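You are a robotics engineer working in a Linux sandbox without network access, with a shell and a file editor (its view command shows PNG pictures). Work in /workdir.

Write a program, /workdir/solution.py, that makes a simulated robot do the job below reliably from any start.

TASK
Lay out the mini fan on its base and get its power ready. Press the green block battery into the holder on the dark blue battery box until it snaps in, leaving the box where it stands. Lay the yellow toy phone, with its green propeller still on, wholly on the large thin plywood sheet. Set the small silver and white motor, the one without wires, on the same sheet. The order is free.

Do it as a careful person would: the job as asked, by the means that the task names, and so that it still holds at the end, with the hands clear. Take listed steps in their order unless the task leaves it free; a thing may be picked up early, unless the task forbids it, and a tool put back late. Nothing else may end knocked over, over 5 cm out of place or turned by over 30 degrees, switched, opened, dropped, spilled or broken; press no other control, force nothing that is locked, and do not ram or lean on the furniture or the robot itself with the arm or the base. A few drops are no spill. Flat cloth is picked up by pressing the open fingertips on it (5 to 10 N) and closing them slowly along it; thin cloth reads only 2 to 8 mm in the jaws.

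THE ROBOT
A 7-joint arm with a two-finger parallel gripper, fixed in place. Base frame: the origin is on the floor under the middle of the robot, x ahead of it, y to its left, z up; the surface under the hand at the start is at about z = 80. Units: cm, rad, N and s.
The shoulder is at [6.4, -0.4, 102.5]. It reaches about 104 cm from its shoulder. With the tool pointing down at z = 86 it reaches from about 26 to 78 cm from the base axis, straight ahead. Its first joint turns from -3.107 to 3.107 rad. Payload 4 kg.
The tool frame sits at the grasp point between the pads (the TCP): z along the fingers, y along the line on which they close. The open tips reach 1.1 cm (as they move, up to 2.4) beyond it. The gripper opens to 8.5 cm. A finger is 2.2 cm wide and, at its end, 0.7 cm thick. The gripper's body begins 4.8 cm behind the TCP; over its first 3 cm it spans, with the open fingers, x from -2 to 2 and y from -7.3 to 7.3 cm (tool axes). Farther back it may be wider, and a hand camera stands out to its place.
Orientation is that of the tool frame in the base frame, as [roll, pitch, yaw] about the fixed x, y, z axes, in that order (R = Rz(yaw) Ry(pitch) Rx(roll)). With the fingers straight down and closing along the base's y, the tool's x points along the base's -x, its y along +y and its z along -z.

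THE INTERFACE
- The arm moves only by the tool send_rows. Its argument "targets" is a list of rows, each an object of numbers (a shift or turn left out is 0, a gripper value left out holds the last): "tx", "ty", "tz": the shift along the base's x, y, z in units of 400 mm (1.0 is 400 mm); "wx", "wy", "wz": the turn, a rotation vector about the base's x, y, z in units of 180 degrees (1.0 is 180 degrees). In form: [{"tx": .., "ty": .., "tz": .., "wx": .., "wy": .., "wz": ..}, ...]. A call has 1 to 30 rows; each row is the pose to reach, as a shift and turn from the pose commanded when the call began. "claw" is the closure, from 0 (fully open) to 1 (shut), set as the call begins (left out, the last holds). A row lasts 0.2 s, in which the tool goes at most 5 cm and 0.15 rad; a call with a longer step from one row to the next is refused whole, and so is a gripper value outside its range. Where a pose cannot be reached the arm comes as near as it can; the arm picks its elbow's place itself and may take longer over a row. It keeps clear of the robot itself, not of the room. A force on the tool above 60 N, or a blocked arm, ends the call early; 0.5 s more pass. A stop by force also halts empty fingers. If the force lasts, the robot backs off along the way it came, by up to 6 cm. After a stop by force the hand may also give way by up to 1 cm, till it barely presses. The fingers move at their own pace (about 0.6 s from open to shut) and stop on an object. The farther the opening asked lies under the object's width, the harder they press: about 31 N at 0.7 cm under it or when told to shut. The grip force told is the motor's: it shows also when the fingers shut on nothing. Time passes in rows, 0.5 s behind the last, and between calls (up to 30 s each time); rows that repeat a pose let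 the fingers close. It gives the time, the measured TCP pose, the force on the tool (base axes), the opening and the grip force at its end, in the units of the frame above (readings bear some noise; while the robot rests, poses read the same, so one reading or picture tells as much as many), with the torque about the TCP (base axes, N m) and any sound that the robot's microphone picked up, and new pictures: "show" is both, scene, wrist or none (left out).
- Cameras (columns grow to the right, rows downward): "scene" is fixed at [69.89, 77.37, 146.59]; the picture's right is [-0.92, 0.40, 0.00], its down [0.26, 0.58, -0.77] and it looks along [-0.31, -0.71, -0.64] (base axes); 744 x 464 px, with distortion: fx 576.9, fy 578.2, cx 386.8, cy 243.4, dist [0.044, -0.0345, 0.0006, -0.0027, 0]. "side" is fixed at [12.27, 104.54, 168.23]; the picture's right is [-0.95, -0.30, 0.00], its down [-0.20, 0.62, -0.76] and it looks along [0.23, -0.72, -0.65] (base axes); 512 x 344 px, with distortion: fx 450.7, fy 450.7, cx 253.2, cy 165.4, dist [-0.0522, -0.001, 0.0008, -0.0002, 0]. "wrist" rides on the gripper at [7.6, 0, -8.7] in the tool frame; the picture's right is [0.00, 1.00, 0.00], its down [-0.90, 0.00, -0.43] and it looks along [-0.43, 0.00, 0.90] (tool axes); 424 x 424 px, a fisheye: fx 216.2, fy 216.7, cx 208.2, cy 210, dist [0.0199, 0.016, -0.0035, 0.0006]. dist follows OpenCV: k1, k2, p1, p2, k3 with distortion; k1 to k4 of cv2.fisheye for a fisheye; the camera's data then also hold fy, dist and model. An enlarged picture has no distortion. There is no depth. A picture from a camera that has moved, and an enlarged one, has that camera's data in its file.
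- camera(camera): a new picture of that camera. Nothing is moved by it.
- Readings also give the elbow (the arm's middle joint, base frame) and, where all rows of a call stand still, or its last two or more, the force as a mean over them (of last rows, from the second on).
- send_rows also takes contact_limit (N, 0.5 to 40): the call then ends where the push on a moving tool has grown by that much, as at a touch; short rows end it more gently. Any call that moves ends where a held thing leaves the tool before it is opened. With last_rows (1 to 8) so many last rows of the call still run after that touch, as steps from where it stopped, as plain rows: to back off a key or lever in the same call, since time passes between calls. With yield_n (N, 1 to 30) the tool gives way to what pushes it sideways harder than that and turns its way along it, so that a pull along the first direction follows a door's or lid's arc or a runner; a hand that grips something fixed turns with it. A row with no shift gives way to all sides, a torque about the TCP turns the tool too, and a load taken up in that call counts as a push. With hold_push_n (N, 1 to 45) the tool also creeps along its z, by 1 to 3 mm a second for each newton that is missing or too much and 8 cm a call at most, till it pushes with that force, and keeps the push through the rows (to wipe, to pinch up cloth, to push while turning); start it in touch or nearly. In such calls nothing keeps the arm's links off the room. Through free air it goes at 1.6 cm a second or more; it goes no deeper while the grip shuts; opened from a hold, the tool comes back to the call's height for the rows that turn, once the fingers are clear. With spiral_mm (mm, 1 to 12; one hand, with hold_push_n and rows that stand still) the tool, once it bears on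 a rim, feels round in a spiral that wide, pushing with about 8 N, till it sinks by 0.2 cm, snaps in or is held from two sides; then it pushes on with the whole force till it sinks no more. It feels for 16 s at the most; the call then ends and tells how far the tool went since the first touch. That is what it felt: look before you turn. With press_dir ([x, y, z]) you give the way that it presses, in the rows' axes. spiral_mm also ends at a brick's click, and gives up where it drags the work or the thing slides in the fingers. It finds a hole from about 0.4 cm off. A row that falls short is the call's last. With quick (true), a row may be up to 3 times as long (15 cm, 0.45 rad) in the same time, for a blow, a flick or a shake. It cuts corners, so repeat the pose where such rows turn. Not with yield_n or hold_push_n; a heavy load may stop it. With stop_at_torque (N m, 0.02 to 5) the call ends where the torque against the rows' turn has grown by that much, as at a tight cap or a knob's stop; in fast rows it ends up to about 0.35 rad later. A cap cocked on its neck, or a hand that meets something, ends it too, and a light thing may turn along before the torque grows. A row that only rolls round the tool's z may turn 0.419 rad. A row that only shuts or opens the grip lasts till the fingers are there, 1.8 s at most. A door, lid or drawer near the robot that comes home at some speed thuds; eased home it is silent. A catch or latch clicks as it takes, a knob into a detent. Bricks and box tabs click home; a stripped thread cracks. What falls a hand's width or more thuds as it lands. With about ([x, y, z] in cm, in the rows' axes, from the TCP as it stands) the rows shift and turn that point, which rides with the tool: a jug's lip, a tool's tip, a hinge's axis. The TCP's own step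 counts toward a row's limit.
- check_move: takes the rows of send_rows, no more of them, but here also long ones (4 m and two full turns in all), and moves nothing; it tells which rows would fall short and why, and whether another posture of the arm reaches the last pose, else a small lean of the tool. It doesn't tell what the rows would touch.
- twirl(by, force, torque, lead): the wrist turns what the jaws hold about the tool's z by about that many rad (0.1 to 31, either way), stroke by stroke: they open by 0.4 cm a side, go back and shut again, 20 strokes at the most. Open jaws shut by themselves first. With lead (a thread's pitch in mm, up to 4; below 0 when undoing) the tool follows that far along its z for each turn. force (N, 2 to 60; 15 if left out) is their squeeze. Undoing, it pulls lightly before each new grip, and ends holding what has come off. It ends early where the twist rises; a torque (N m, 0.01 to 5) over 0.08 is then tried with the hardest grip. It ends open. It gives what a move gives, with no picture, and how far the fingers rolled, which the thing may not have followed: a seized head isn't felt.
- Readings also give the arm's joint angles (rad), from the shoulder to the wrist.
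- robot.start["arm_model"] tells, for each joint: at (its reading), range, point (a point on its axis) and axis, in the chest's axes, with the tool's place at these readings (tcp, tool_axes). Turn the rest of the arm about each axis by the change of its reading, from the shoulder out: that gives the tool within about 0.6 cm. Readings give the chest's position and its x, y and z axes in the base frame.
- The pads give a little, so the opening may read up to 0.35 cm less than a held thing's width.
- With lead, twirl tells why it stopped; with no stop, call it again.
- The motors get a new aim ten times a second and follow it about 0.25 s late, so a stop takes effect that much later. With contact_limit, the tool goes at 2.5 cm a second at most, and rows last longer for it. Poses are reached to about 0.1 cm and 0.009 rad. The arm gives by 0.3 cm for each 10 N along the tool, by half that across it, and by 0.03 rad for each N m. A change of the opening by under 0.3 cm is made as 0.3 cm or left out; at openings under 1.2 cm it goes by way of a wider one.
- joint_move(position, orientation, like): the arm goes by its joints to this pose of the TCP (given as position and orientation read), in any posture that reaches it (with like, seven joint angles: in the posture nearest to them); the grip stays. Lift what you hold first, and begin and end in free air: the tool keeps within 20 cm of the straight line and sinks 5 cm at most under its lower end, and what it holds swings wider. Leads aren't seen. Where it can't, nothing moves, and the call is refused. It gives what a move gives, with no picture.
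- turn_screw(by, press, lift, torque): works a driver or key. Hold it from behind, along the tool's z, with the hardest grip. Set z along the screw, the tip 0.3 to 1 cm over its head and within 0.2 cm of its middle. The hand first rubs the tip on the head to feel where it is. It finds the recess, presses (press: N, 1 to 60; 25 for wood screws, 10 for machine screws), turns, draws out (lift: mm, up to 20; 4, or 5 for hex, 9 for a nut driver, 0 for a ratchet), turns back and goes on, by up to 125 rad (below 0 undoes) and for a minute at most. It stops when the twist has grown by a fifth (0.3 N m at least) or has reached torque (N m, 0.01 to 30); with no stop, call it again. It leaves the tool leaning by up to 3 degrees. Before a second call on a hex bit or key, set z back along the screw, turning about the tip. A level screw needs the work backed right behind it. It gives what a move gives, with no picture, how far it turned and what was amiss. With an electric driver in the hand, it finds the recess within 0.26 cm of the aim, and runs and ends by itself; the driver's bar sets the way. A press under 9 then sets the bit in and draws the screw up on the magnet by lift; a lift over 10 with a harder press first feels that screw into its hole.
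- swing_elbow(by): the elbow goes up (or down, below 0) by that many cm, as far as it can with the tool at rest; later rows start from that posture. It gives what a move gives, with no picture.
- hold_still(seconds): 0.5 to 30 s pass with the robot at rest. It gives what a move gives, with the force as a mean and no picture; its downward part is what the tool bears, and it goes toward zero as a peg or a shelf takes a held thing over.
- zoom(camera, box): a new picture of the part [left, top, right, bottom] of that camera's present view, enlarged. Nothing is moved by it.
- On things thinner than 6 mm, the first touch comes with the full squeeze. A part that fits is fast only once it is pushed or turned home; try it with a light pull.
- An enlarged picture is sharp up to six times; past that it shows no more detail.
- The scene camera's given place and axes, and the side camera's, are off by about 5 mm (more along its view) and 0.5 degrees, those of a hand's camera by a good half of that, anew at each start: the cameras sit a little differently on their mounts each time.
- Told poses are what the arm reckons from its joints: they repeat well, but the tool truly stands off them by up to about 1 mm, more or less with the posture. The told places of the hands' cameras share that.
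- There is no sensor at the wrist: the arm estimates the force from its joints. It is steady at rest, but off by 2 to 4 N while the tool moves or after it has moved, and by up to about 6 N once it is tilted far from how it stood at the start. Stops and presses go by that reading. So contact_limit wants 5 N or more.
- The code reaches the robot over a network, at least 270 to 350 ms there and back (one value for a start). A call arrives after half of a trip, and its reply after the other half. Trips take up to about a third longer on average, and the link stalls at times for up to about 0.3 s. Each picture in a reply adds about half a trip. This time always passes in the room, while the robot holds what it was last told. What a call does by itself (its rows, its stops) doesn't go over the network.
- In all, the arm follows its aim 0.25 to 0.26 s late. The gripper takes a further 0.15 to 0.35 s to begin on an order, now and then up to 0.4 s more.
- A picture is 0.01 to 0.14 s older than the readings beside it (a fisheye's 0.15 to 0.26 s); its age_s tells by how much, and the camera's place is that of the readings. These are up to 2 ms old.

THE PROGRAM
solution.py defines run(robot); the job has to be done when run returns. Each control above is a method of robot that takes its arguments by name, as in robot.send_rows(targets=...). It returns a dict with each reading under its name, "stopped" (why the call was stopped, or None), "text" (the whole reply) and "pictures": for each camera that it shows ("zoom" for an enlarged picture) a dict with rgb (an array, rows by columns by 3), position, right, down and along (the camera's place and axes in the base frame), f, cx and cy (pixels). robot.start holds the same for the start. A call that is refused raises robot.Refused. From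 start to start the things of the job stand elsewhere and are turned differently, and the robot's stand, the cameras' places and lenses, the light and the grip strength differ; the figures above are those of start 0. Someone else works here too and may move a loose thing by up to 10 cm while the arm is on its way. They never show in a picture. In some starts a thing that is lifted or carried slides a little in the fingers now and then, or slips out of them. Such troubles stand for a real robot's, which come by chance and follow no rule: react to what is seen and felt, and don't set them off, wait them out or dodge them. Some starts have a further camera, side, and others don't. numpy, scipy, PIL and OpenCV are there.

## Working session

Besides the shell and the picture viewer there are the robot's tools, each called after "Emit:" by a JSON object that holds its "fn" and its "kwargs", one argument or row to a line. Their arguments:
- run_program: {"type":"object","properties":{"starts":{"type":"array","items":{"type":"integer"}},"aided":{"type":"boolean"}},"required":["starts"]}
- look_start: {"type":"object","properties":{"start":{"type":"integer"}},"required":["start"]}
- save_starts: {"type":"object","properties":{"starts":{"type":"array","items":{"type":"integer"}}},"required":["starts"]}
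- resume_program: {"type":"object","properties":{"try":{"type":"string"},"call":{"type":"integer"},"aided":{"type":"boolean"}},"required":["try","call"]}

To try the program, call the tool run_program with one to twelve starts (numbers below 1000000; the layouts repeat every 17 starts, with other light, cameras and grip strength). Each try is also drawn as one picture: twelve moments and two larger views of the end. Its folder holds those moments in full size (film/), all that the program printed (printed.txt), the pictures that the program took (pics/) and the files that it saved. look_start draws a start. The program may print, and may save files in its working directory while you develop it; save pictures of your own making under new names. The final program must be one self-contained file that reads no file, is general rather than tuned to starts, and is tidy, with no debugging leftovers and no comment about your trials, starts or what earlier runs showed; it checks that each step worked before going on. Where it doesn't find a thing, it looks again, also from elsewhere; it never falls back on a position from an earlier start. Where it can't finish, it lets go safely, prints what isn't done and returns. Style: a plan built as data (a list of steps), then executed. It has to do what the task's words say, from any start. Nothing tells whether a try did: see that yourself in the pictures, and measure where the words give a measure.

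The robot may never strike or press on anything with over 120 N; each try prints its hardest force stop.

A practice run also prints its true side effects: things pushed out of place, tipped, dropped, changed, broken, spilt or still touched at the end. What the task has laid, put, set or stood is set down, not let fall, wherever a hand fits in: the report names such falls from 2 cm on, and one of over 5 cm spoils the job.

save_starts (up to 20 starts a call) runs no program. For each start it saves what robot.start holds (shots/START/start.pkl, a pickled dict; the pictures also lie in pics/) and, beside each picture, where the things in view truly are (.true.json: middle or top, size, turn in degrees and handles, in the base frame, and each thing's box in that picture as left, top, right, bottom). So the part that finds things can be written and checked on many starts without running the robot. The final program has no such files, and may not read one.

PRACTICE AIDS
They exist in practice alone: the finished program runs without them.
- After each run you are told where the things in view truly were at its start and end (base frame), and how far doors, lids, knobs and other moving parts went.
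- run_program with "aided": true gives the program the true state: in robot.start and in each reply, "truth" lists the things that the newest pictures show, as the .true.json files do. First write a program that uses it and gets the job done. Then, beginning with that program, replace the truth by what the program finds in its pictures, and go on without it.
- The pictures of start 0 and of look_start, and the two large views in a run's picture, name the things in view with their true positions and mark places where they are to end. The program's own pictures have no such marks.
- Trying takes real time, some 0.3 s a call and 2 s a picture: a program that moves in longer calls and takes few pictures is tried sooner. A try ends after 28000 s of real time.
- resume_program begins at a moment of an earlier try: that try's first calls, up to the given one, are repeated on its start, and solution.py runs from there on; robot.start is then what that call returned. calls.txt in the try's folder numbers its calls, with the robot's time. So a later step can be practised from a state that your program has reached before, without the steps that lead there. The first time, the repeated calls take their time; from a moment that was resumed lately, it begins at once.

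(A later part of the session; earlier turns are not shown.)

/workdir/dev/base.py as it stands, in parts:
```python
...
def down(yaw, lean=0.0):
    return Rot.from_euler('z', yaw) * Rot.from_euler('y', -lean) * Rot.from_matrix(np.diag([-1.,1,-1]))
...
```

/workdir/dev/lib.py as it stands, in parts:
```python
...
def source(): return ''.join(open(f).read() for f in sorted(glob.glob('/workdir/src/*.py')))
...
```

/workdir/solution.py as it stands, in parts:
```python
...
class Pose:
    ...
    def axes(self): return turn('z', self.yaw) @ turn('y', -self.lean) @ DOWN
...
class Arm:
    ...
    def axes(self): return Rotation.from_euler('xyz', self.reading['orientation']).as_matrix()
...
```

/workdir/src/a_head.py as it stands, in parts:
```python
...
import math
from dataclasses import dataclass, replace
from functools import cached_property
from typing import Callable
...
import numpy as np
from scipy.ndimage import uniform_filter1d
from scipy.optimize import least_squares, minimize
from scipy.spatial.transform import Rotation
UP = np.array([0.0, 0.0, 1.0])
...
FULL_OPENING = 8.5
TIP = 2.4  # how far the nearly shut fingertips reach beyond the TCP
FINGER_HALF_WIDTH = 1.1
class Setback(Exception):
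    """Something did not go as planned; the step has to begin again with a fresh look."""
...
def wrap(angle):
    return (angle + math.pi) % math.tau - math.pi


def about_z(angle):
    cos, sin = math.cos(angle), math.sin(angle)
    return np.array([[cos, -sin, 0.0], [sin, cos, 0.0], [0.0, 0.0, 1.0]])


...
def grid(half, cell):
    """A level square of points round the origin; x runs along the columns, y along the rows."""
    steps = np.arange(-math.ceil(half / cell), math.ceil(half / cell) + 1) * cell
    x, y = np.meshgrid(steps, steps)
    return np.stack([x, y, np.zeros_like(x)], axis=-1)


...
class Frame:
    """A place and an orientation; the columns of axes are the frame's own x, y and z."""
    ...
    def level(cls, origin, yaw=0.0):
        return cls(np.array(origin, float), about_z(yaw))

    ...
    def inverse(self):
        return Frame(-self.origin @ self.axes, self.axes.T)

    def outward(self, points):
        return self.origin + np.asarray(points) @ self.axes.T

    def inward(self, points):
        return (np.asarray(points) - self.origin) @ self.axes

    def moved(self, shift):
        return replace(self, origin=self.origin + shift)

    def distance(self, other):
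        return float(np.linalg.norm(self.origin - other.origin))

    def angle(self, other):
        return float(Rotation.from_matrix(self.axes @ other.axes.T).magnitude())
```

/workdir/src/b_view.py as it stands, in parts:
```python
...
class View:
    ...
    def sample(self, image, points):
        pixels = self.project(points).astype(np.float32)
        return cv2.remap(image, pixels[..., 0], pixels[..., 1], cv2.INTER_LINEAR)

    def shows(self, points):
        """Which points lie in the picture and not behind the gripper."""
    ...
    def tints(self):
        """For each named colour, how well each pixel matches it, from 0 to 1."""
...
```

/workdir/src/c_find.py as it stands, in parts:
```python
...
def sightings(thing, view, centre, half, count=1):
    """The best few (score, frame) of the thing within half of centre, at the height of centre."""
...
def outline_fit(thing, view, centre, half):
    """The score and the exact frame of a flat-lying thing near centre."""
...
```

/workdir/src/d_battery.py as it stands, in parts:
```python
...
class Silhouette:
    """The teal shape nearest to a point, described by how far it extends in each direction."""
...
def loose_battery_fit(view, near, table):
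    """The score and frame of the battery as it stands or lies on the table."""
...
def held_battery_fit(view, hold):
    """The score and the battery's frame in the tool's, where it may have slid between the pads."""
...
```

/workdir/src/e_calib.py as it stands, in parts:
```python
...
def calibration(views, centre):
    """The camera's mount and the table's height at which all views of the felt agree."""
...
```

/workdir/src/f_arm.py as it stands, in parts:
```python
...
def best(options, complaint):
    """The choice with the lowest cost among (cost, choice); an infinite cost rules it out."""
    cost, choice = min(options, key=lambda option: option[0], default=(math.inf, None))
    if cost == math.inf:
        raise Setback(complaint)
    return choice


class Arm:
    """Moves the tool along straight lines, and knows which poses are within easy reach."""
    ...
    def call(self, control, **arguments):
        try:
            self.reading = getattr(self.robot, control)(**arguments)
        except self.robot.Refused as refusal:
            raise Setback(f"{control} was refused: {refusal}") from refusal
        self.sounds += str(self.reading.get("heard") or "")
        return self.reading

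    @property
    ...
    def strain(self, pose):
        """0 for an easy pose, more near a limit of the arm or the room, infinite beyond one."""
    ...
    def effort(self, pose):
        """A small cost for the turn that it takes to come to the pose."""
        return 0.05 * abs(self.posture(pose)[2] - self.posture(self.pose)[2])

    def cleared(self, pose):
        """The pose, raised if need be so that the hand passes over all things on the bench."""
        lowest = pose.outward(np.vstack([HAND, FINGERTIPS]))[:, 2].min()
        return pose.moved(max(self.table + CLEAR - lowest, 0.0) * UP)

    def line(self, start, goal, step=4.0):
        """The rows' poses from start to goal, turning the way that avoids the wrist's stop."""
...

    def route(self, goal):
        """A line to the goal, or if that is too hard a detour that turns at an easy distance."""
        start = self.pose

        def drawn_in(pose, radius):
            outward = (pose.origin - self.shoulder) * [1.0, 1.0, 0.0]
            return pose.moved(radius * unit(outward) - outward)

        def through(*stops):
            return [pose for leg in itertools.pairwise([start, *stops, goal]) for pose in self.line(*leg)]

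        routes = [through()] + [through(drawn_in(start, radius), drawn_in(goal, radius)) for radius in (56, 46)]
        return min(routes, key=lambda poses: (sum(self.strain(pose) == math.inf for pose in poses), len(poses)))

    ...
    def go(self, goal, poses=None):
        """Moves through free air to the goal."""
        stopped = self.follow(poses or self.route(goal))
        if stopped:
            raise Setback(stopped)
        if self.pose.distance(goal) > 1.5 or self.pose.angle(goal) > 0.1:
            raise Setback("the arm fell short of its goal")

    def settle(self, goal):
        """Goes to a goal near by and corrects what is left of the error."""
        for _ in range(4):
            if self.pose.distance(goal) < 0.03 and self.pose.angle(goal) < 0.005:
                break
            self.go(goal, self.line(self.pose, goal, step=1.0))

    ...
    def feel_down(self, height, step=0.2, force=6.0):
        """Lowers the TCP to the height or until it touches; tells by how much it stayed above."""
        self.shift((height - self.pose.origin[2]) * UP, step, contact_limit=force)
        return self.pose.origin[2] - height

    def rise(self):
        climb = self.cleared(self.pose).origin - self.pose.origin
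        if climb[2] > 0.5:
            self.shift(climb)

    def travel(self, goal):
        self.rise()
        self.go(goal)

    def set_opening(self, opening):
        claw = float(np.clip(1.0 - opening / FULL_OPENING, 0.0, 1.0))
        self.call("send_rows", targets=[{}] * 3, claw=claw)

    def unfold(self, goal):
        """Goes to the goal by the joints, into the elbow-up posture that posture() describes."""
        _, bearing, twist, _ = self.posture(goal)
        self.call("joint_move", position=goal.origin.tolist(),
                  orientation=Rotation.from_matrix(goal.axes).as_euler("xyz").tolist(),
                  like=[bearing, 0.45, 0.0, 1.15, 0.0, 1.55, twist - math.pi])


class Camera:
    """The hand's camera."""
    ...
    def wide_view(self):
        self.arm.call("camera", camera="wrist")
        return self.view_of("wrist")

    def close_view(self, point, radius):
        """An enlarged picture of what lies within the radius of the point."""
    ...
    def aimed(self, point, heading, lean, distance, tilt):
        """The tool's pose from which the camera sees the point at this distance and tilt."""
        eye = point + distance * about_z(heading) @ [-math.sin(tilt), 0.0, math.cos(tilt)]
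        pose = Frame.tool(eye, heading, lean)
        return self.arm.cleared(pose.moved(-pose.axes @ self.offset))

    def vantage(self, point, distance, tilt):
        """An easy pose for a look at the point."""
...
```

```bash
cd /workdir && cat > src/g_bench.py <<'E'


# --------------------------------------------------------------------------- keeping track of things

OVERVIEWS = (  # TCP and heading of poses that show the whole bench, and others for a second look
    [((54, -12, 112), 0.2), ((52, 25, 112), 0.8), ((35, 49, 111), 1.35)],
    [((28, 56, 106), 2.2), ((50, 40, 106), 2.0), ((58, 8, 106), 1.5), ((44, -18, 106), 1.0)])


def margin_on(sheet, thing, frame):
    """How far the thing's outline keeps inside the edges of the sheet."""
    corners = sheet.inward(frame.outward(thing.corners))[:, :2]
    return float((np.array(SHEET.size[:2]) / 2 - np.abs(corners)).min())


def distance_to(thing, frame, points):
    """How far the nearest of the points lies from the thing, seen from above."""
    local = frame.inward(points)[..., :2]
    nearest = np.clip(local, thing.corners[0, :2], thing.corners[-1, :2])
    return float(np.linalg.norm(local - nearest, axis=-1).min())


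def is_upright(battery):
    return abs(battery.axes[2, 2]) > 0.7


class Bench:
    """Where the things were last seen, and how to find them again."""

    def __init__(self, arm, camera):
        self.arm, self.camera = arm, camera
        self.places = {}
        self.overview = []
        self.last_view = None
        self.calibrated = False

    def look_round(self, overview):
        views = []
        for origin, heading in overview:
            self.arm.travel(Frame.tool(origin, heading))
            views.append(self.camera.wide_view())
        self.overview = views

    def bare_mat(self, points):
        """For each point, whether any picture of the overview shows bare mat there."""
        return np.any([view.shows(points) & (view.sample(view.tints["mat"], points) > 0.5)
                       for view in self.overview], axis=0)

    def free_spot(self, radius):
        """The middle of a bare piece of the mat within easy reach."""
        points = grid(40.0, 0.5) + [50.0, 0.0, self.arm.table]
        room = 0.5 * cv2.distanceTransform(self.bare_mat(points).astype(np.uint8), cv2.DIST_L2, 5)
        costs = np.linalg.norm(points[..., :2] - [42.0, 0.0], axis=-1) + 10 * np.maximum(radius - room, 0)
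        return points[np.unravel_index(costs.argmin(), costs.shape)]

    def survey(self):
        """Takes the overview, finds the back of the bench and calibrates the camera on the felt."""
        arm, camera = self.arm, self.camera
        arm.unfold(Frame.tool(*OVERVIEWS[0][0]))
        self.look_round(OVERVIEWS[0])
        points = grid(50.0, 0.5) + [75.0, 0.0, arm.table]
        arm.bench_back = points[0, self.bare_mat(points).sum(axis=0) > 20, 0].max(initial=90.0)
        spot = self.free_spot(6.5)
        bearing = math.atan2(*(spot - arm.shoulder)[1::-1])
        views = []
        for twist, *aim in ((0.4, 0.0, 22, 0.2), (0.4, 0.4, 30, 0.55), (1.9, 0.0, 30, 0.4),
                            (3.4, 0.0, 21, 0.0), (3.4, -0.45, 26, 0.0), (1.9, -0.4, 23, -0.15)):
            arm.travel(camera.aimed(spot, bearing + twist, *aim))
            views.append(camera.close_view(spot, 6.5))
        camera.mount, arm.table = calibration(views, spot)
        self.overview = [replace(view, mount=camera.mount) for view in self.overview]
        self.calibrated = True

    def on_sheet(self, point):
        return SHEET in self.places and distance_to(SHEET, self.places[SHEET], point) < 0.5

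    def ground(self, point):
        return self.arm.table + SHEET.size[2] * self.on_sheet(point)

    def sight(self, thing, near, half=3.0):
        """Looks for the thing near a point from where the hand is; gives its frame or None."""
        ground = self.arm.table if thing is SHEET else self.ground(near)
        near = np.r_[near[:2], ground + thing.level]
        view = self.last_view = self.camera.close_view(near, thing.radius + half)
        if thing is BATTERY:
            score, frame = loose_battery_fit(view, near, ground)
        elif thing is BOX:
            score, frame = outline_fit(BOX_PRINT, view, near, half)
        elif thing is MOTOR and self.on_sheet(near):
            score, frame = outline_fit(MOTOR_ON_SHEET, view, near, half)
        else:
            score, frame = outline_fit(thing, view, near, half)
        if score < thing.sure:
            return None
        self.places[thing] = frame
        return frame

    def inspect(self, thing, near):
        """Goes for a close look at the point; gives the thing's frame or None."""
        tilt = 0.4 if thing is BATTERY else 0.15
        self.arm.travel(self.camera.vantage(near, 16.0 + 1.1 * thing.radius, tilt))
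        return self.sight(thing, near)

    def leads(self, thing, views, half):
        """The likeliest places of the thing within reach in these wide pictures, the best first."""
        found = [sighting for view in views for sighting in sightings(
            thing, view, np.r_[view.tool.origin[:2], self.arm.table + thing.level], half, count=4)]
        spots = []
        for score, frame in sorted(found, key=lambda sighting: -sighting[0]):
            spot = frame.origin
            within = np.linalg.norm(spot - self.arm.shoulder) < 92 and 18 < spot[0] < self.arm.bench_back - 10
            if score > 0.7 * thing.sure and within and all(np.linalg.norm(spot - seen) > 3 for seen in spots):
                spots.append(spot)
        return spots[:3]

    def places_to_try(self, thing):
        if thing in self.places:
            yield self.places[thing].origin
        else:
            yield from self.leads(thing, self.overview, 40.0)[:1]
        yield from self.leads(thing, [self.camera.wide_view()], 25.0)[:2]
        for overview in OVERVIEWS:
            self.look_round(overview)
            yield from self.leads(thing, self.overview, 40.0)

    def find(self, thing):
        """The thing's frame from a close look: where it was, round about there, or anywhere."""
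        for spot in self.places_to_try(thing):
            frame = self.inspect(thing, spot)
            if frame:
                return frame
        raise Setback(f"the {thing.name} was not found")
E
cat > src/h_hand.py <<'E'


# --------------------------------------------------------------------------- picking up and setting down

GAP = 0.7  # between an open pad and the thing
GIVE = 0.03  # how far the arm yields for each newton
LEANS = (0.0, -0.17, 0.17, -0.35, 0.35)


@dataclass(frozen=True)
class Grasp:
    tool: Frame
    width: float
    cost: float

    @classmethod
    def at(cls, contact, tip_height, heading, lean, width, cost=0.0):
        """The pads on both sides of the contact point, their lowest corner at tip_height."""
        tool = Frame.tool(contact, heading, lean)
        depth = (contact[2] - tip_height - FINGER_HALF_WIDTH * abs(math.sin(lean))) / math.cos(lean)
        return cls(tool.moved((depth - TIP) * tool.axes[:, 2]), width, cost + 2.0 * abs(lean))

    def clutter(self, view, own_tint, ground):
        """The share of the room for the open fingers in which the view shows other things."""
        along, aside = np.meshgrid(np.linspace(-1.4, 1.4, 9), np.linspace(0.5, GAP + 1.0, 6) + self.width / 2)
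        finger = np.stack([along, aside, np.zeros_like(along)], axis=-1)
        middle = np.r_[self.tool.outward([0.0, 0.0, TIP])[:2], ground + 0.8]
        points = Frame.level(middle, self.tool.yaw).outward(np.concatenate([finger, -finger]))
        other = 1.0 - view.sample(np.maximum(view.tints["mat"], view.tints[own_tint]), points)
        return float(np.mean(other * view.shows(points)))


@dataclass(frozen=True)
class Load:
    """A thing in the hand."""
    thing: Thing
    hold: Frame  # the thing's frame in the tool's
    width: float
    source: Frame  # the tool's pose where it was picked up


class Hand:
    """Picks things up, carries them low over the bench and sets them down."""

    def __init__(self, arm, bench):
        self.arm, self.bench = arm, bench
        self.load = None

    def choose_goal(self, hold, goals, approach):
        """The cost and the tool's pose for the easiest of the thing's (cost, frame) goals."""
        grip, cheapest = hold.inverse(), (math.inf, None)
        for cost, goal in sorted(goals, key=lambda goal: goal[0]):
            if cost >= cheapest[0]:
                break
            tool = goal @ grip
            cost += self.arm.strain(tool) + self.arm.strain(approach(tool)) + self.arm.effort(tool)
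            if cost < cheapest[0]:
                cheapest = (cost, tool)
        return cheapest

    def choose_grasp(self, frame, grasps, goals, approach):
        arm = self.arm
        options = [(grasp.cost + arm.strain(grasp.tool) + arm.strain(arm.cleared(grasp.tool))
                    + arm.effort(grasp.tool), grasp) for grasp in grasps]
        return best(((cost + self.choose_goal(grasp.tool.inverse() @ frame, goals, approach)[0], grasp)
                     for cost, grasp in options if cost < math.inf), "no grasp is within reach")

    def pick(self, thing, grasps_of, goals, approach):
        """Grips the thing, last seen a moment ago, in a way that also suits one of its goals."""
        arm, bench = self.arm, self.bench
        frame = bench.places[thing]
        grasp = self.choose_grasp(frame, grasps_of(frame), goals, approach)
        for _ in range(4):
            arm.travel(arm.cleared(grasp.tool))
            frame = bench.sight(thing, frame.origin)
            if not frame:
                raise Setback(f"the {thing.name} is no longer where it was")
            here = arm.pose
            grasps = grasps_of(frame)
            grasp = min(grasps, key=lambda option: option.tool.distance(grasp.tool) + 10 * option.tool.angle(here))
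            if arm.cleared(grasp.tool).distance(here) < 0.8 and grasp.tool.angle(here) < 0.12:
                break
            grasp = self.choose_grasp(frame, grasps, goals, approach)
        else:
            raise Setback(f"the {thing.name} does not keep its place")
        arm.set_opening(grasp.width + 2 * GAP)
        arm.go(grasp.tool.moved(3.0 * UP))
        arm.settle(grasp.tool.moved(3.0 * UP))
        if all(arm.feel_down(grasp.tool.origin[2], 0.4, force) > 0.25 for force in (6.0, 9.0)):
            raise Setback(f"the fingers met something beside the {thing.name}")
        arm.set_opening(0.0)
        if abs(arm.opening - grasp.width) > 0.45:
            raise Setback(f"the fingers did not close on the {thing.name}")
        hold = arm.pose.inverse() @ frame
        self.load = Load(thing, hold.moved([0.0, -hold.origin[1], 0.0]), arm.opening, arm.pose)

    @property
    def holding(self):
        return self.load is not None and abs(self.arm.opening - self.load.width) < 0.5

    def check_load(self):
        if not self.holding:
            raise Setback(f"the {self.load.thing.name} slipped out of the fingers")

    def carry(self, goal):
        """Lifts the load and takes it to the goal, no higher than the way there needs."""
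        arm, load = self.arm, self.load
        height = max(goal.origin[2], arm.pose.origin[2])
        tall = [self.bench.places[thing].origin for thing in (BOX, BATTERY)
                if load.thing is not BATTERY and thing in self.bench.places]
        if tall and any(distance_to(load.thing, pose @ load.hold, np.array(tall)) < 5.5 for pose in arm.route(goal)):
            height += 3.5
        for pose in (arm.pose, goal):
            lifted = pose.moved((height - pose.origin[2]) * UP)
            if lifted.distance(arm.pose) > 0.2 or lifted.angle(arm.pose) > 0.02:
                arm.go(lifted, arm.route(lifted, step=2.5))
                self.check_load()

    def release(self, resting_force, gap=GAP):
        """Takes the push off the load, opens the fingers and lifts the hand clear."""
        arm, load = self.arm, self.load
        arm.shift(GIVE * np.clip(arm.upward_force - resting_force - 1.0, 0.0, 40.0) * UP)
        self.bench.places[load.thing] = arm.pose @ load.hold
        arm.set_opening(load.width + 2 * gap)
        self.load = None
        arm.rise()

    def set_down(self, goal):
        """Lowers the load from over the goal until it rests, and lets go."""
        arm = self.arm
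        arm.go(goal.moved(1.5 * UP))
        resting_force = arm.upward_force
        above = arm.feel_down(goal.origin[2] - 0.4, 0.2) - 0.4
        if above > 0.3 and self.holding:
            above = arm.feel_down(goal.origin[2] - 0.4, 0.15) - 0.4
        self.check_load()
        if above > 1.1:
            raise Setback(f"something is in the way under the {self.load.thing.name}")
        self.release(resting_force)

    def recover(self):
        """Puts a load back where it came from, or notes where it was lost, and clears the hand."""
        arm = self.arm
        if self.holding:
            with suppress(Setback):
                self.carry(self.load.source.moved(4.2 * UP))
                self.set_down(self.load.source)
        if self.holding:
            arm.feel_down(arm.table + TIP, 0.3, 8.0)
            self.release(arm.upward_force)
        if self.load:
            self.bench.places[self.load.thing] = arm.pose @ self.load.hold
            self.load = None
        elif arm.opening > 0.5:
            arm.set_opening(arm.opening + GAP)
        arm.rise()
        arm.set_opening(FULL_OPENING)
E
cat > src/i_job.py <<'E'


# --------------------------------------------------------------------------- the job

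WELL = np.array([0.0, 1.15, 0.0])  # the holder's mouth in the frame of the box's top
WELL_DEPTH = 1.23  # how far the battery's foot is under the top when it has snapped in
SNAP_TRAVEL = 0.5


def seats(box):
    """The battery's two frames when it is home in the holder."""
    return [(0.0, box @ Frame.level(WELL + (BATTERY_FOOT - WELL_DEPTH) * UP, turn)) for turn in (0.0, math.pi)]


def past_the_well(tool):
    """From the tool's pose with the battery home: one from which the camera sees the box's print."""
    return tool.moved(about_z(tool.yaw) @ [3.5, 0.0, WELL_DEPTH + 1.6])


def over(tool):
    return tool.moved(3.0 * UP)


class Job:
    def __init__(self, robot):
        self.arm = Arm(robot)
        self.camera = Camera(self.arm)
        self.bench = Bench(self.arm, self.camera)
        self.hand = Hand(self.arm, self.bench)
        self.snapped = False

    # ---- the battery

    def battery_in_holder(self):
        (_, seat), _ = seats(self.bench.find(BOX))
        shape = Silhouette(self.bench.last_view, seat.origin)
        if shape.found:
            score, battery = shape.fit(seat.moved, np.zeros(3), 0.3, floor=seat.origin[2])
            if score > BATTERY.sure and np.all(np.abs(battery.origin - seat.origin) < [0.6, 0.6, 1.3]):
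                self.bench.places[BATTERY] = battery
                return True
        self.snapped = False
        return False

    def battery_grasps(self, battery):
        if not is_upright(battery):
            raise Setback("the battery has fallen over")
        foot = battery.origin[2] - BATTERY_FOOT
        grasps = [Grasp.at(np.r_[battery.origin[:2], foot + 3.7], foot + 2.35, battery.yaw + quarter * math.pi / 2,
                           lean, BATTERY.size[(quarter + 1) % 2], 0.0 if quarter % 2 else 0.4)
                  for quarter in range(4) for lean in (*LEANS, -0.52, 0.52, 0.65)]
        return self.with_clutter(grasps, "teal", 2.0)

    def with_clutter(self, grasps, tint, weight):
        view = self.bench.last_view
        return [replace(grasp, cost=grasp.cost + weight * grasp.clutter(view, tint, self.arm.table))
                for grasp in grasps]

    def insert_battery(self):
        arm, bench, hand = self.arm, self.bench, self.hand
        bench.find(BATTERY)
        hand.pick(BATTERY, self.battery_grasps, seats(bench.places[BOX]), past_the_well)
        for attempt in range(3):
            home = self.aim_battery()
            resting_force = arm.upward_force
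            arm.sounds = ""
            in_well = any(arm.feel_down(home.origin[2] + 0.2, 0.15) < SNAP_TRAVEL + 0.15 for _ in range(2))
            hand.check_load()
            if in_well:
                self.push_home(home.origin[2], resting_force, 32.0)
                hand.release(resting_force, gap=0.4)
                return
        raise Setback("the battery did not find the holder")

    def home_pose(self):
        hand = self.hand
        return best([hand.choose_goal(hand.load.hold, seats(self.bench.places[BOX]), past_the_well)],
                    "the holder is out of reach")

    def aim_battery(self):
        """Brings the battery right over the holder; gives the tool's pose with the battery home."""
        arm, bench, hand = self.arm, self.bench, self.hand
        for _ in range(3):
            before = bench.places[BOX]
            hand.carry(past_the_well(self.home_pose()))
            box = bench.sight(BOX, before.origin, 2.0)
            if not box:
                raise Setback("the battery box is no longer where it was")
            if box.distance(before) < 0.7:
                break
        for height in (1.6, 0.6):
            arm.go(self.home_pose().moved((WELL_DEPTH + height) * UP))
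            hand.check_load()
            view = self.camera.close_view(arm.pose.outward(hand.load.hold.origin), 3.3)
            score, hold = held_battery_fit(view, hand.load.hold)
            if score < BATTERY.sure:
                raise Setback("the battery sits askew in the fingers")
            hand.load = replace(hand.load, hold=hold)
        home = self.home_pose()
        arm.settle(home.moved((WELL_DEPTH + 0.5) * UP))
        return home

    def push_home(self, home_height, resting_force, most):
        """Pushes down bit by bit, until the battery has snapped in and bears, or up to the most."""
        arm = self.arm
        for _ in range(14):
            self.snapped = self.snapped or "snap" in arm.sounds
            push = arm.upward_force - resting_force
            if push > (8.0 if self.snapped else most) or arm.pose.origin[2] < home_height - 0.5:
                break
            arm.shift(-0.2 * UP)

    def press_battery(self):
        raise Setback("not written")

    # ---- the phone and the motor

    def lies_on_sheet(self, thing):
        bench = self.bench
        sheet = bench.find(SHEET)
        variant, needed = (MOTOR_ON_SHEET, MOTOR.sure) if thing is MOTOR else (thing, thing.sure)
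        score, frame = outline_fit(variant, bench.last_view, sheet.origin + thing.level * UP, 10.0)
        if score < 0.7 * needed or margin_on(sheet, thing, frame) < 0.0:
            return False
        frame = bench.inspect(thing, frame.origin)
        return bool(frame) and margin_on(sheet, thing, frame) > 0.4

    def spots_on_sheet(self, thing):
        """The (cost, frame) of places on the sheet, well inside it and apart from the other thing."""
        places = self.bench.places
        sheet, other = places[SHEET], MOTOR if thing is PHONE else PHONE
        if thing is PHONE:
            middle = Frame.level([-sum(PHONE.span[:2]) / 2, 0.0, 0.0])
            choices = [(0.3 * abs(abs(y) - 2.8) + abs(x) / 4 + abs(skew), Frame.level([x, y, 0], turn + skew) @ middle)
                       for x in (-1, 0, 1) for y in (-3.6, -2.8, -1.5, 0, 1.5, 2.8, 3.6)
                       for turn in (0, math.pi) for skew in (-0.3, 0, 0.3)]
        else:
            choices = [(0.0, Frame.level([x, y, 0], yaw)) for x in (-5, -2.5, 0, 2.5, 5) for y in (-4.6, -3.8, 3.8, 4.6)
                       for yaw in np.linspace(0, math.tau, 12, endpoint=False)]
        spots = []
        for cost, local in choices:
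            frame = (sheet @ local).moved(thing.level * UP)
            margin, apart = margin_on(sheet, thing, frame), 9.0
            if other in places and self.bench.on_sheet(places[other].origin):
                phone, motor = (frame, places[other]) if thing is PHONE else (places[other], frame)
                apart = distance_to(PHONE, phone, motor.origin)
            if margin > 1.0 and apart > 2.8:
                spots.append((cost + max(2.2 - margin, 0) ** 2 + max(4.2 - apart, 0) ** 2, frame))
        return spots

    def lying_grasps(self, thing, frame):
        shifts, tint = ((1.0, 2.2, -0.2), "yellow") if thing is PHONE else ((0.1,), "metal")
        grasps = [Grasp.at(frame.outward([shift, 0.0, 0.0]), frame.origin[2] - thing.level + 0.3,
                           frame.yaw + turn, lean, thing.size[1], 0.3 * abs(shift - shifts[0]))
                  for shift in shifts for turn in (0.0, math.pi) for lean in LEANS]
        return self.with_clutter(grasps, tint, 6.0)

    def lay_on_sheet(self, thing):
        bench, hand = self.bench, self.hand
        bench.find(thing)
        hand.pick(thing, partial(self.lying_grasps, thing), self.spots_on_sheet(thing), over)
        for _ in range(3):
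            before = bench.places[SHEET]
            goal = best([hand.choose_goal(hand.load.hold, self.spots_on_sheet(thing), over)],
                        "no free place on the sheet is within reach")
            hand.carry(over(goal))
            score, sheet = outline_fit(SHEET, self.camera.wide_view(), before.origin, 12.0)
            if score < 0.5 * SHEET.sure:
                break
            if sheet.distance(before) < 0.8 and abs(math.sin(sheet.yaw - before.yaw)) < 0.08:
                hand.set_down(goal)
                return
            bench.places[SHEET] = sheet
        raise Setback("the sheet is no longer where it was")


# --------------------------------------------------------------------------- the plan

@dataclass(frozen=True)
class Step:
    name: str
    is_done: Callable
    do: Callable


PLAN = [
    Step("survey the bench and calibrate the camera",
         lambda job: job.bench.calibrated, lambda job: job.bench.survey()),
    Step("put the battery into the holder", Job.battery_in_holder, Job.insert_battery),
    Step("press the battery until it snaps in", lambda job: job.snapped, Job.press_battery),
    Step("lay the phone on the sheet",
         lambda job: job.lies_on_sheet(PHONE), lambda job: job.lay_on_sheet(PHONE)),
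    Step("set the motor on the sheet",
         lambda job: job.lies_on_sheet(MOTOR), lambda job: job.lay_on_sheet(MOTOR)),
]
ATTEMPTS = 5


def carry_out(step, job):
    """Does the step until its check holds, or the attempts are used up; tells whether it holds."""
    for attempt in range(ATTEMPTS + 1):
        try:
            if step.is_done(job):
                return True
            if attempt < ATTEMPTS:
                step.do(job)
        except Setback as setback:
            print(f"Setback in '{step.name}': {setback}")
            with suppress(Setback):
                job.hand.recover()
    return False


def run(robot):
    job = Job(robot)
    for _ in range(2):  # the second pass makes sure that the later steps have undone nothing
        undone = [step for step in PLAN if not carry_out(step, job)]
    with suppress(Setback):
        job.arm.travel(Frame.tool(*OVERVIEWS[0][1]))
    for step in undone:
        print(f"Not done: {step.name}")
E
python - <<'E'
p='/workdir/src/a_head.py'; s=open(p).read()
s=s.replace("from dataclasses import","from contextlib import suppress\nfrom dataclasses import").replace("import cached_property","import cached_property, partial").replace("from scipy.ndimage import uniform_filter1d\n","").replace("least_squares, minimize","least_squares")
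open(p,'w').write(s)
p='/workdir/src/f_arm.py'; s=open(p).read()
s=s.replace("def route(self, goal):","def route(self, goal, step=4.0):").replace("self.line(*leg)]","self.line(*leg, step)]")
open(p,'w').write(s)
E
cat > dev/hook.py <<'E'


# ---- development hook
import pickle, time, traceback
LOG = dict(views=[], truth={}, t0=time.time())
NAMES = {"plywood sheet": "plywood sheet", "toy phone": "toy phone bottle", "spare motor": "spare motor",
         "battery box": "battery box", "block battery": "green"}
def _note(r):
    for t in r.get("truth") or []:
        n = t["name"]
        if n == "rechargeable block battery":
            others = LOG.setdefault("others", [])
            if "green" not in LOG["truth"] or r.get("time_s", 0) < 12:
                if t.get("tilt"): others.append(t["centre"]); continue
            if any(np.linalg.norm(np.subtract(t["centre"], o)) < 0.5 for o in others): continue
            n = "green"
        LOG["truth"][n] = t
def _log(*a): print(f"[{LOG.get('n',0):3d} {LOG.get('t',0):5.1f}]", *a)
def _r(v, k=2): return np.round(np.asarray(v, float), k).tolist()
_call = Arm.call
def call(self, control, **kw):
    if "n" not in LOG: _note(self.robot.start)
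    LOG["n"] = LOG.get("n", 0) + 1
    r = _call(self, control, **kw); _note(r); LOG["t"] = r.get("time_s", 0)
    if VERBOSE or r.get("stopped") or r.get("heard"):
        if control == "send_rows" and (VERBOSE or "contact_limit" not in kw or r.get("heard")):
            _log("   rows", len(kw["targets"]), _r(r["position"]), "F", _r(r["wrist_force"], 0), "w", r["gripper_width"], r.get("heard") or "", (r.get("stopped") or "")[:110])
    for name, pic in (r.get("pictures") or {}).items():
        LOG["views"].append(dict(n=LOG["n"], pic=pic, position=r["position"], orientation=r["orientation"], width=r["gripper_width"], truth=dict(LOG["truth"])))
    return r
Arm.call = call
def _err(thing, frame):
    t = LOG["truth"].get(NAMES[thing.name])
    if not t: return ""
    return f"err {_r(frame.origin[:2] - t['centre'][:2])} yaw {math.degrees(wrap(2*(frame.yaw - math.radians(t['yaw'])))/2):.1f} tilt {t['tilt']}"
def _wrap(name, tell):
    f = globals()[name]
    def g(*a, **k):
        out = f(*a, **k); tell(out, *a)
        if LOG["views"]: LOG["views"][-1].setdefault("fits", []).append((name, getattr(a[0], "name", ""), out[0], out[1].origin, out[1].axes))
        return out
    globals()[name] = g
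_wrap("outline_fit", lambda o, th, *a: _log("fit", th.name, round(o[0], 2), _r(o[1].origin, 1), round(o[1].yaw, 2), _err(th, o[1])))
_wrap("loose_battery_fit", lambda o, *a: _log("fit battery", round(o[0], 2), _r(o[1].origin, 1), "upright" if is_upright(o[1]) else "LYING", _err(BATTERY, o[1])))
_wrap("held_battery_fit", lambda o, v, h: _log("held", round(o[0], 2), _r(o[1].origin - h.origin), round(o[1].angle(h), 3), _err(BATTERY, v.tool @ o[1])))
def _method(cls, name, tell):
    f = getattr(cls, name)
    def g(self, *a, **k):
        out = f(self, *a, **k); tell(self, out, *a); return out
    setattr(cls, name, g)
_method(Bench, "survey", lambda s, o: (LOG.update(mount=s.camera.mount, table=s.arm.table), _log("calib", _r(s.camera.mount, 3), round(s.arm.table, 2), "back", s.arm.bench_back)))
_method(Hand, "pick", lambda s, o, th, *a: _log("PICKED", th.name, _r(s.arm.pose.origin), "head", round(s.arm.pose.yaw, 2), "lean", round(s.arm.pose.lean, 2), "w", s.arm.opening, "F", s.arm.reading["gripper_force"]))
_method(Arm, "feel_down", lambda s, o, *a: _log("  felt", round(o, 2), "z", round(s.pose.origin[2], 2), "F", _r(s.reading["wrist_force"], 0), "stop" if s.reading["stopped"] else ""))
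_method(Job, "push_home", lambda s, o, h, r, m: _log("pushed", s.snapped, round(s.arm.pose.origin[2] - h, 2), round(s.arm.upward_force - r, 1)))
_run = run
def run(robot):
    try:
        _run(robot)
    except Exception:
        traceback.print_exc(file=__import__("sys").stdout)
    _log("end; real", round(time.time() - LOG["t0"]))
    if SAVE: pickle.dump(LOG, open("log.pkl", "wb"))
E
cat > build.sh <<'E'
#!/bin/sh
# build.sh [dev [verbose]]
cd /workdir
cat src/*.py > solution.py
if [ "$1" = dev ]; then printf '\nVERBOSE = %s\nSAVE = True\n' "${2:-False}" >> solution.py; cat dev/hook.py >> solution.py; fi
python -m py_compile solution.py && wc -l solution.py
E
chmod +x build.sh; ./build.sh dev True; python -m pyflakes solution.py 2>&1 | head
```

```text
1245 solution.py
python3.13: No module named pyflakes
```

Emit:
{"fn": "run_program", "kwargs": {
  "starts": [0],
  "aided": true
}}

```text
start 0: the program ran to its end; ended at 7 s after 3 calls; force stops 0; side effects: none; picture: runs/008_start0/film.png
truly, at the start (base frame, cm): battery box middle [65.3, 6.8, 81.3], turned -160.0 degrees; toy phone bottle middle [56.8, 29.7, 81.0], turned 87.0 degrees; plywood sheet middle [42.2, 36.3, 80.3], turned -111.0 degrees; spare motor middle [42.0, 20.8, 80.8], turned -90.0 degrees; rechargeable block battery middle [44.0, 8.0, 82.4], turned -90.0 degrees; wood offcut middle [53.0, -14.0, 80.5], turned -75.0 degrees; sawn pine block middle [60.0, -8.5, 81.0], turned 5.0 degrees; wood offcut middle [51.5, -23.0, 80.5], turned -35.0 degrees; wired motor middle [57.5, 7.7, 80.8], turned 90.0 degrees; battery box switch middle [64.9, 8.0, 83.0], slid to -0.0 (shut 0.0, open 0.8); wood offcut middle [62.5, -22.0, 80.4], turned 5.0 degrees; red push-in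 terminal middle [63.4, 9.4, 80.9], turned to 0.0 degrees (shut 0.0, open 90.0); sanding block middle [56.0, -33.0, 81.5], turned -10.0 degrees; black push-in terminal middle [65.1, 10.0, 80.9], turned to -0.0 degrees (shut 0.0, open 90.0); rechargeable block battery middle [72.3, -9.5, 80.8], turned -78.0 degrees; rechargeable block battery middle [71.9, -14.8, 80.8], turned -98.0 degrees
truly, at the end (base frame, cm): battery box middle [65.3, 6.8, 81.3], turned -160.0 degrees; toy phone bottle middle [56.8, 29.7, 81.0], turned 87.0 degrees; plywood sheet middle [42.2, 36.3, 80.3], turned -111.0 degrees; spare motor middle [42.0, 20.8, 80.8], turned -90.0 degrees; wood offcut middle [53.0, -14.0, 80.5], turned -75.0 degrees; sawn pine block middle [60.0, -8.5, 81.0], turned 5.0 degrees; wood offcut middle [51.5, -23.0, 80.5], turned -35.0 degrees; wood offcut middle [62.5, -22.0, 80.4], turned 5.0 degrees; rechargeable block battery middle [71.9, -14.8, 80.8], turned -98.0 degrees; rechargeable block battery middle [72.3, -9.5, 80.8], turned -78.0 degrees; battery box switch middle [64.9, 8.0, 83.0], slid to -0.0 (shut 0.0, open 0.8); rechargeable block battery middle [44.0, 8.0, 82.4], turned -90.0 degrees; sanding block middle [56.0, -33.0, 81.5], turned -10.0 degrees; wired motor middle [57.5, 7.7, 80.8], turned 90.0 degrees; aa battery middle [88.7, 3.3, 113.6], turned 0.0 degrees; red push-in terminal middle [63.4, 9.4, 80.9], turned to 0.0 degrees (shut 0.0, open 90.0)
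truly, parts that move: battery box switch slides from 0 (shut) to 8 (open) mm: -0 at the start, -0 to -0 on the way, -0 at the end; red push-in terminal turns from 0 (shut) to 90 (open) degrees: 0 at the start, 0 to 0 on the way, 0 at the end; black push-in terminal turns from 0 (shut) to 90 (open) degrees: -0 at the start, -0 to -0 on the way, -0 at the end
[  2   6.1]    rows 1 [54.02, -12.0, 112.01] F [2.0, 0.0, -0.0] w 8.52  
Traceback (most recent call last):
  File "solution.py", line 1241, in run
    _run(robot)
    ~~~~^^^^^^^
  File "solution.py", line 1176, in run
    undone = [step for step in PLAN if not carry_out(step, job)]
                                           ~~~~~~~~~^^^^^^^^^^^
  File "solution.py", line 1165, in carry_out
    step.do(job)
    ~~~~~~~^^^^^
  File "solution.py", line 1147, in <lambda>
    lambda job: job.bench.calibrated, lambda job: job.bench.survey()),
                                                  ~~~~~~~~~~~~~~~~^^
  File "solution.py", line 1232, in g
    out = f(self, *a, **k); tell(self, out, *a); return out
  File "solution.py", line 730, in survey
    self.look_round(OVERVIEWS[0])
    ~~~~~~~~~~~~~~~^^^^^^^^^^^^^^
  File "solution.py", line 711, in look_round
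    views.append(self.camera.wide_view())
                 ~~~~~~~~~~~~~~~~~~~~~^^
  File "solution.py", line 644, in wide_view
    self.arm.call("camera", camera="wrist")
    ~~~~~~~~~~~~~^^^^^^^^^^^^^^^^^^^^^^^^^^
  File "solution.py", line 1212, in call
    LOG["views"].append(dict(n=LOG["n"], pic=pic, position=r["position"], orientation=r["orientation"], width=r["gripper_width"], truth=dict(LOG["truth"])))
                                                           ~^^^^^^^^^^^^
KeyError: 'position'
[  3   0.0] end; real 6
```

```bash
cd /workdir && python - <<'E'
p='src/f_arm.py'; s=open(p).read()
s=s.replace('''            self.reading = getattr(self.robot, control)(**arguments)''','''            reply = getattr(self.robot, control)(**arguments)''')
s=s.replace('''        self.sounds += str(self.reading.get("heard") or "")
        return self.reading
''','''        self.reading = {**self.reading, **reply}
        self.sounds += str(reply.get("heard") or "")
        return reply
''')
open(p,'w').write(s)
p='dev/hook.py'; s=open(p).read()
s=s.replace('''LOG["t"] = r.get("time_s", 0)''','''LOG["t"] = self.reading.get("time_s", 0)''')
s=s.replace('''position=r["position"], orientation=r["orientation"], width=r["gripper_width"]''','''position=self.reading["position"], orientation=self.reading["orientation"], width=self.opening''')
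s=s.replace('''r.get("time_s", 0) < 12''','''LOG.get("t", 0) < 14''')
open(p,'w').write(s)
E
./build.sh dev True
```

```text
1246 solution.py
```

Emit:
{"fn": "run_program", "kwargs": {
  "starts": [0],
  "aided": true
}}

```text
start 0: the program ran to its end; ended at 372 s after 225 calls; force stops 0; side effects: battery box was pushed out of place; picture: runs/009_start0/film.png
truly, at the start (base frame, cm): battery box middle [65.3, 6.8, 81.3], turned -160.0 degrees; toy phone bottle middle [56.8, 29.7, 81.0], turned 87.0 degrees; plywood sheet middle [42.2, 36.3, 80.3], turned -111.0 degrees; spare motor middle [42.0, 20.8, 80.8], turned -90.0 degrees; rechargeable block battery middle [44.0, 8.0, 82.4], turned -90.0 degrees; wood offcut middle [53.0, -14.0, 80.5], turned -75.0 degrees; sawn pine block middle [60.0, -8.5, 81.0], turned 5.0 degrees; wood offcut middle [51.5, -23.0, 80.5], turned -35.0 degrees; wired motor middle [57.5, 7.7, 80.8], turned 90.0 degrees; battery box switch middle [64.9, 8.0, 83.0], slid to -0.0 (shut 0.0, open 0.8); wood offcut middle [62.5, -22.0, 80.4], turned 5.0 degrees; red push-in terminal middle [63.4, 9.4, 80.9], turned to 0.0 degrees (shut 0.0, open 90.0); sanding block middle [56.0, -33.0, 81.5], turned -10.0 degrees; black push-in terminal middle [65.1, 10.0, 80.9], turned to -0.0 degrees (shut 0.0, open 90.0); rechargeable block battery middle [72.3, -9.5, 80.8], turned -78.0 degrees; rechargeable block battery middle [71.9, -14.8, 80.8], turned -98.0 degrees
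truly, at the end (base frame, cm): battery box middle [42.8, 8.0, 81.3], turned -89.0 degrees; toy phone bottle middle [38.7, 35.1, 81.6], turned -113.0 degrees; plywood sheet middle [42.2, 36.3, 80.3], turned -111.0 degrees; spare motor middle [49.9, 21.2, 80.8], turned -176.0 degrees; white spare motor shaft middle [48.1, 21.1, 80.7], turned to 0.0 degrees (shut 0.0, open 360.0); rechargeable block battery middle [44.0, 8.1, 83.8], turned -90.0 degrees; notched wooden stick middle [64.8, 29.9, 80.9], turned -90.0 degrees; bottle top middle [87.1, 25.4, 113.5], turned -90.0 degrees; battery box switch middle [41.5, 8.0, 83.0], slid to -0.0 (shut 0.0, open 0.8); bottle top middle [87.1, 29.4, 113.5], turned -90.0 degrees; stalked bottle cap middle [40.8, 40.8, 81.6], turned -113.0 degrees; ringed propeller middle [41.7, 42.5, 82.2], turned 68.0 degrees; wired motor middle [57.5, 7.7, 80.8], turned 90.0 degrees; pinwheel pin middle [41.7, 42.5, 82.2], turned to 0.1 degrees (shut 0.0, open 360.0); ringed propeller middle [87.6, 27.4, 105.4], turned -90.0 degrees; push-on toy wheel middle [87.1, 18.7, 105.5], turned -90.0 degrees
truly, parts that move: battery box switch slides from 0 (shut) to 8 (open) mm: -0 at the start, -0 to -0 on the way, -0 at the end; red push-in terminal turns from 0 (shut) to 90 (open) degrees: 0 at the start, 0 to 0 on the way, 0 at the end; black push-in terminal turns from 0 (shut) to 90 (open) degrees: -0 at the start, -0 to -0 on the way, 0 at the end; wired motor shaft turns from 0 (shut) to 360 (open) degrees: 0 at the start, 0 to 0 on the way, 0 at the end; pinwheel pin turns from 0 (shut) to 360 (open) degrees: 0 at the start, 0 to 0.1 on the way, 0.1 at the end; white spare motor shaft turns from 0 (shut) to 360 (open) degrees: -0 at the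 start, -0 to -0 on the way, 0 at the end
 80.8] -0.05 err [0.0, 0.03] yaw -7.0 tilt 90
[203 335.4]    rows 2 [49.96, 21.36, 90.56] F [2.0, 1.0, -0.0] w 8.52  
[204 335.4] fit spare motor 0.55 [50.2, 21.2, 80.8] -0.09 err [0.29, -0.01] yaw -9.2 tilt 90
Setback in 'set the motor on the sheet': the spare motor is no longer where it was
[205 337.6]    rows 3 [49.97, 21.35, 90.55] F [2.0, 1.0, -0.0] w 8.52  
[206 339.1]    rows 3 [49.97, 21.35, 90.55] F [2.0, 1.0, -0.0] w 8.52  
[207 341.9]    rows 6 [39.18, 35.24, 101.36] F [2.0, 2.0, -2.0] w 8.52  
[208 341.9] fit plywood sheet 0.9 [42.2, 36.3, 80.6] 1.2 err [-0.01, 0.02] yaw 0.0 tilt 0
[208 341.9] fit spare motor 0.19 [41.8, 45.7, 81.4] -1.6 err [-8.14, 24.55] yaw 84.3 tilt 90
[209 344.8]    rows 5 [45.12, 21.46, 90.61] F [1.0, 2.0, -1.0] w 8.52  
[210 344.8] fit spare motor 0.71 [49.9, 21.2, 80.8] -0.07 err [-0.01, 0.01] yaw -7.8 tilt 90
[211 347.7]    rows 2 [49.96, 21.29, 90.51] F [1.0, 2.0, -2.0] w 8.52  
[212 347.7] fit spare motor 0.55 [50.2, 21.2, 80.8] -0.1 err [0.26, -0.02] yaw -9.9 tilt 90
Setback in 'set the motor on the sheet': the spare motor is no longer where it was
[213 350.8]    rows 3 [49.91, 21.15, 90.39] F [1.0, 2.0, -1.0] w 8.52  
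[214 352.2]    rows 3 [49.91, 21.17, 90.41] F [1.0, 2.0, -1.0] w 8.52  
[215 354.3]    rows 6 [39.2, 35.33, 101.37] F [1.0, 2.0, -1.0] w 8.52  
[216 354.3] fit plywood sheet 0.9 [42.1, 36.3, 80.6] 1.2 err [-0.08, 0.05] yaw 0.0 tilt 0
[216 354.3] fit spare motor 0.19 [41.5, 45.9, 81.4] -2.13 err [-8.42, 24.65] yaw 54.2 tilt 90
[217 357.1]    rows 5 [45.06, 21.54, 90.69] F [0.0, 2.0, -0.0] w 8.52  
[218 357.1] fit spare motor 0.71 [49.9, 21.2, 80.8] -0.06 err [0.0, 0.02] yaw -7.5 tilt 90
[219 359.3]    rows 2 [50.03, 21.26, 90.38] F [0.0, 1.0, -1.0] w 8.52  
[220 359.3] fit spare motor 0.54 [50.2, 21.1, 80.8] -0.1 err [0.32, -0.05] yaw -9.5 tilt 90
Setback in 'set the motor on the sheet': the spare motor is no longer where it was
[221 361.6]    rows 3 [50.02, 21.21, 90.37] F [1.0, 1.0, -0.0] w 8.52  
[222 363.1]    rows 3 [50.02, 21.21, 90.37] F [1.0, 1.0, -0.0] w 8.52  
[223 365.9]    rows 6 [39.21, 35.33, 101.33] F [2.0, 4.0, -1.0] w 8.52  
[224 365.9] fit plywood sheet 0.9 [42.1, 36.3, 80.6] 1.2 err [-0.05, 0.03] yaw 0.0 tilt 0
[224 365.9] fit spare motor 0.18 [41.7, 45.7, 81.4] -1.61 err [-8.18, 24.55] yaw 84.0 tilt 90
[225 371.7]    rows 20 [51.97, 25.02, 111.99] F [0.0, 2.0, -3.0] w 8.52  
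Not done: press the battery until it snaps in
Not done: set the motor on the sheet
[225 371.7] end; real 375
```

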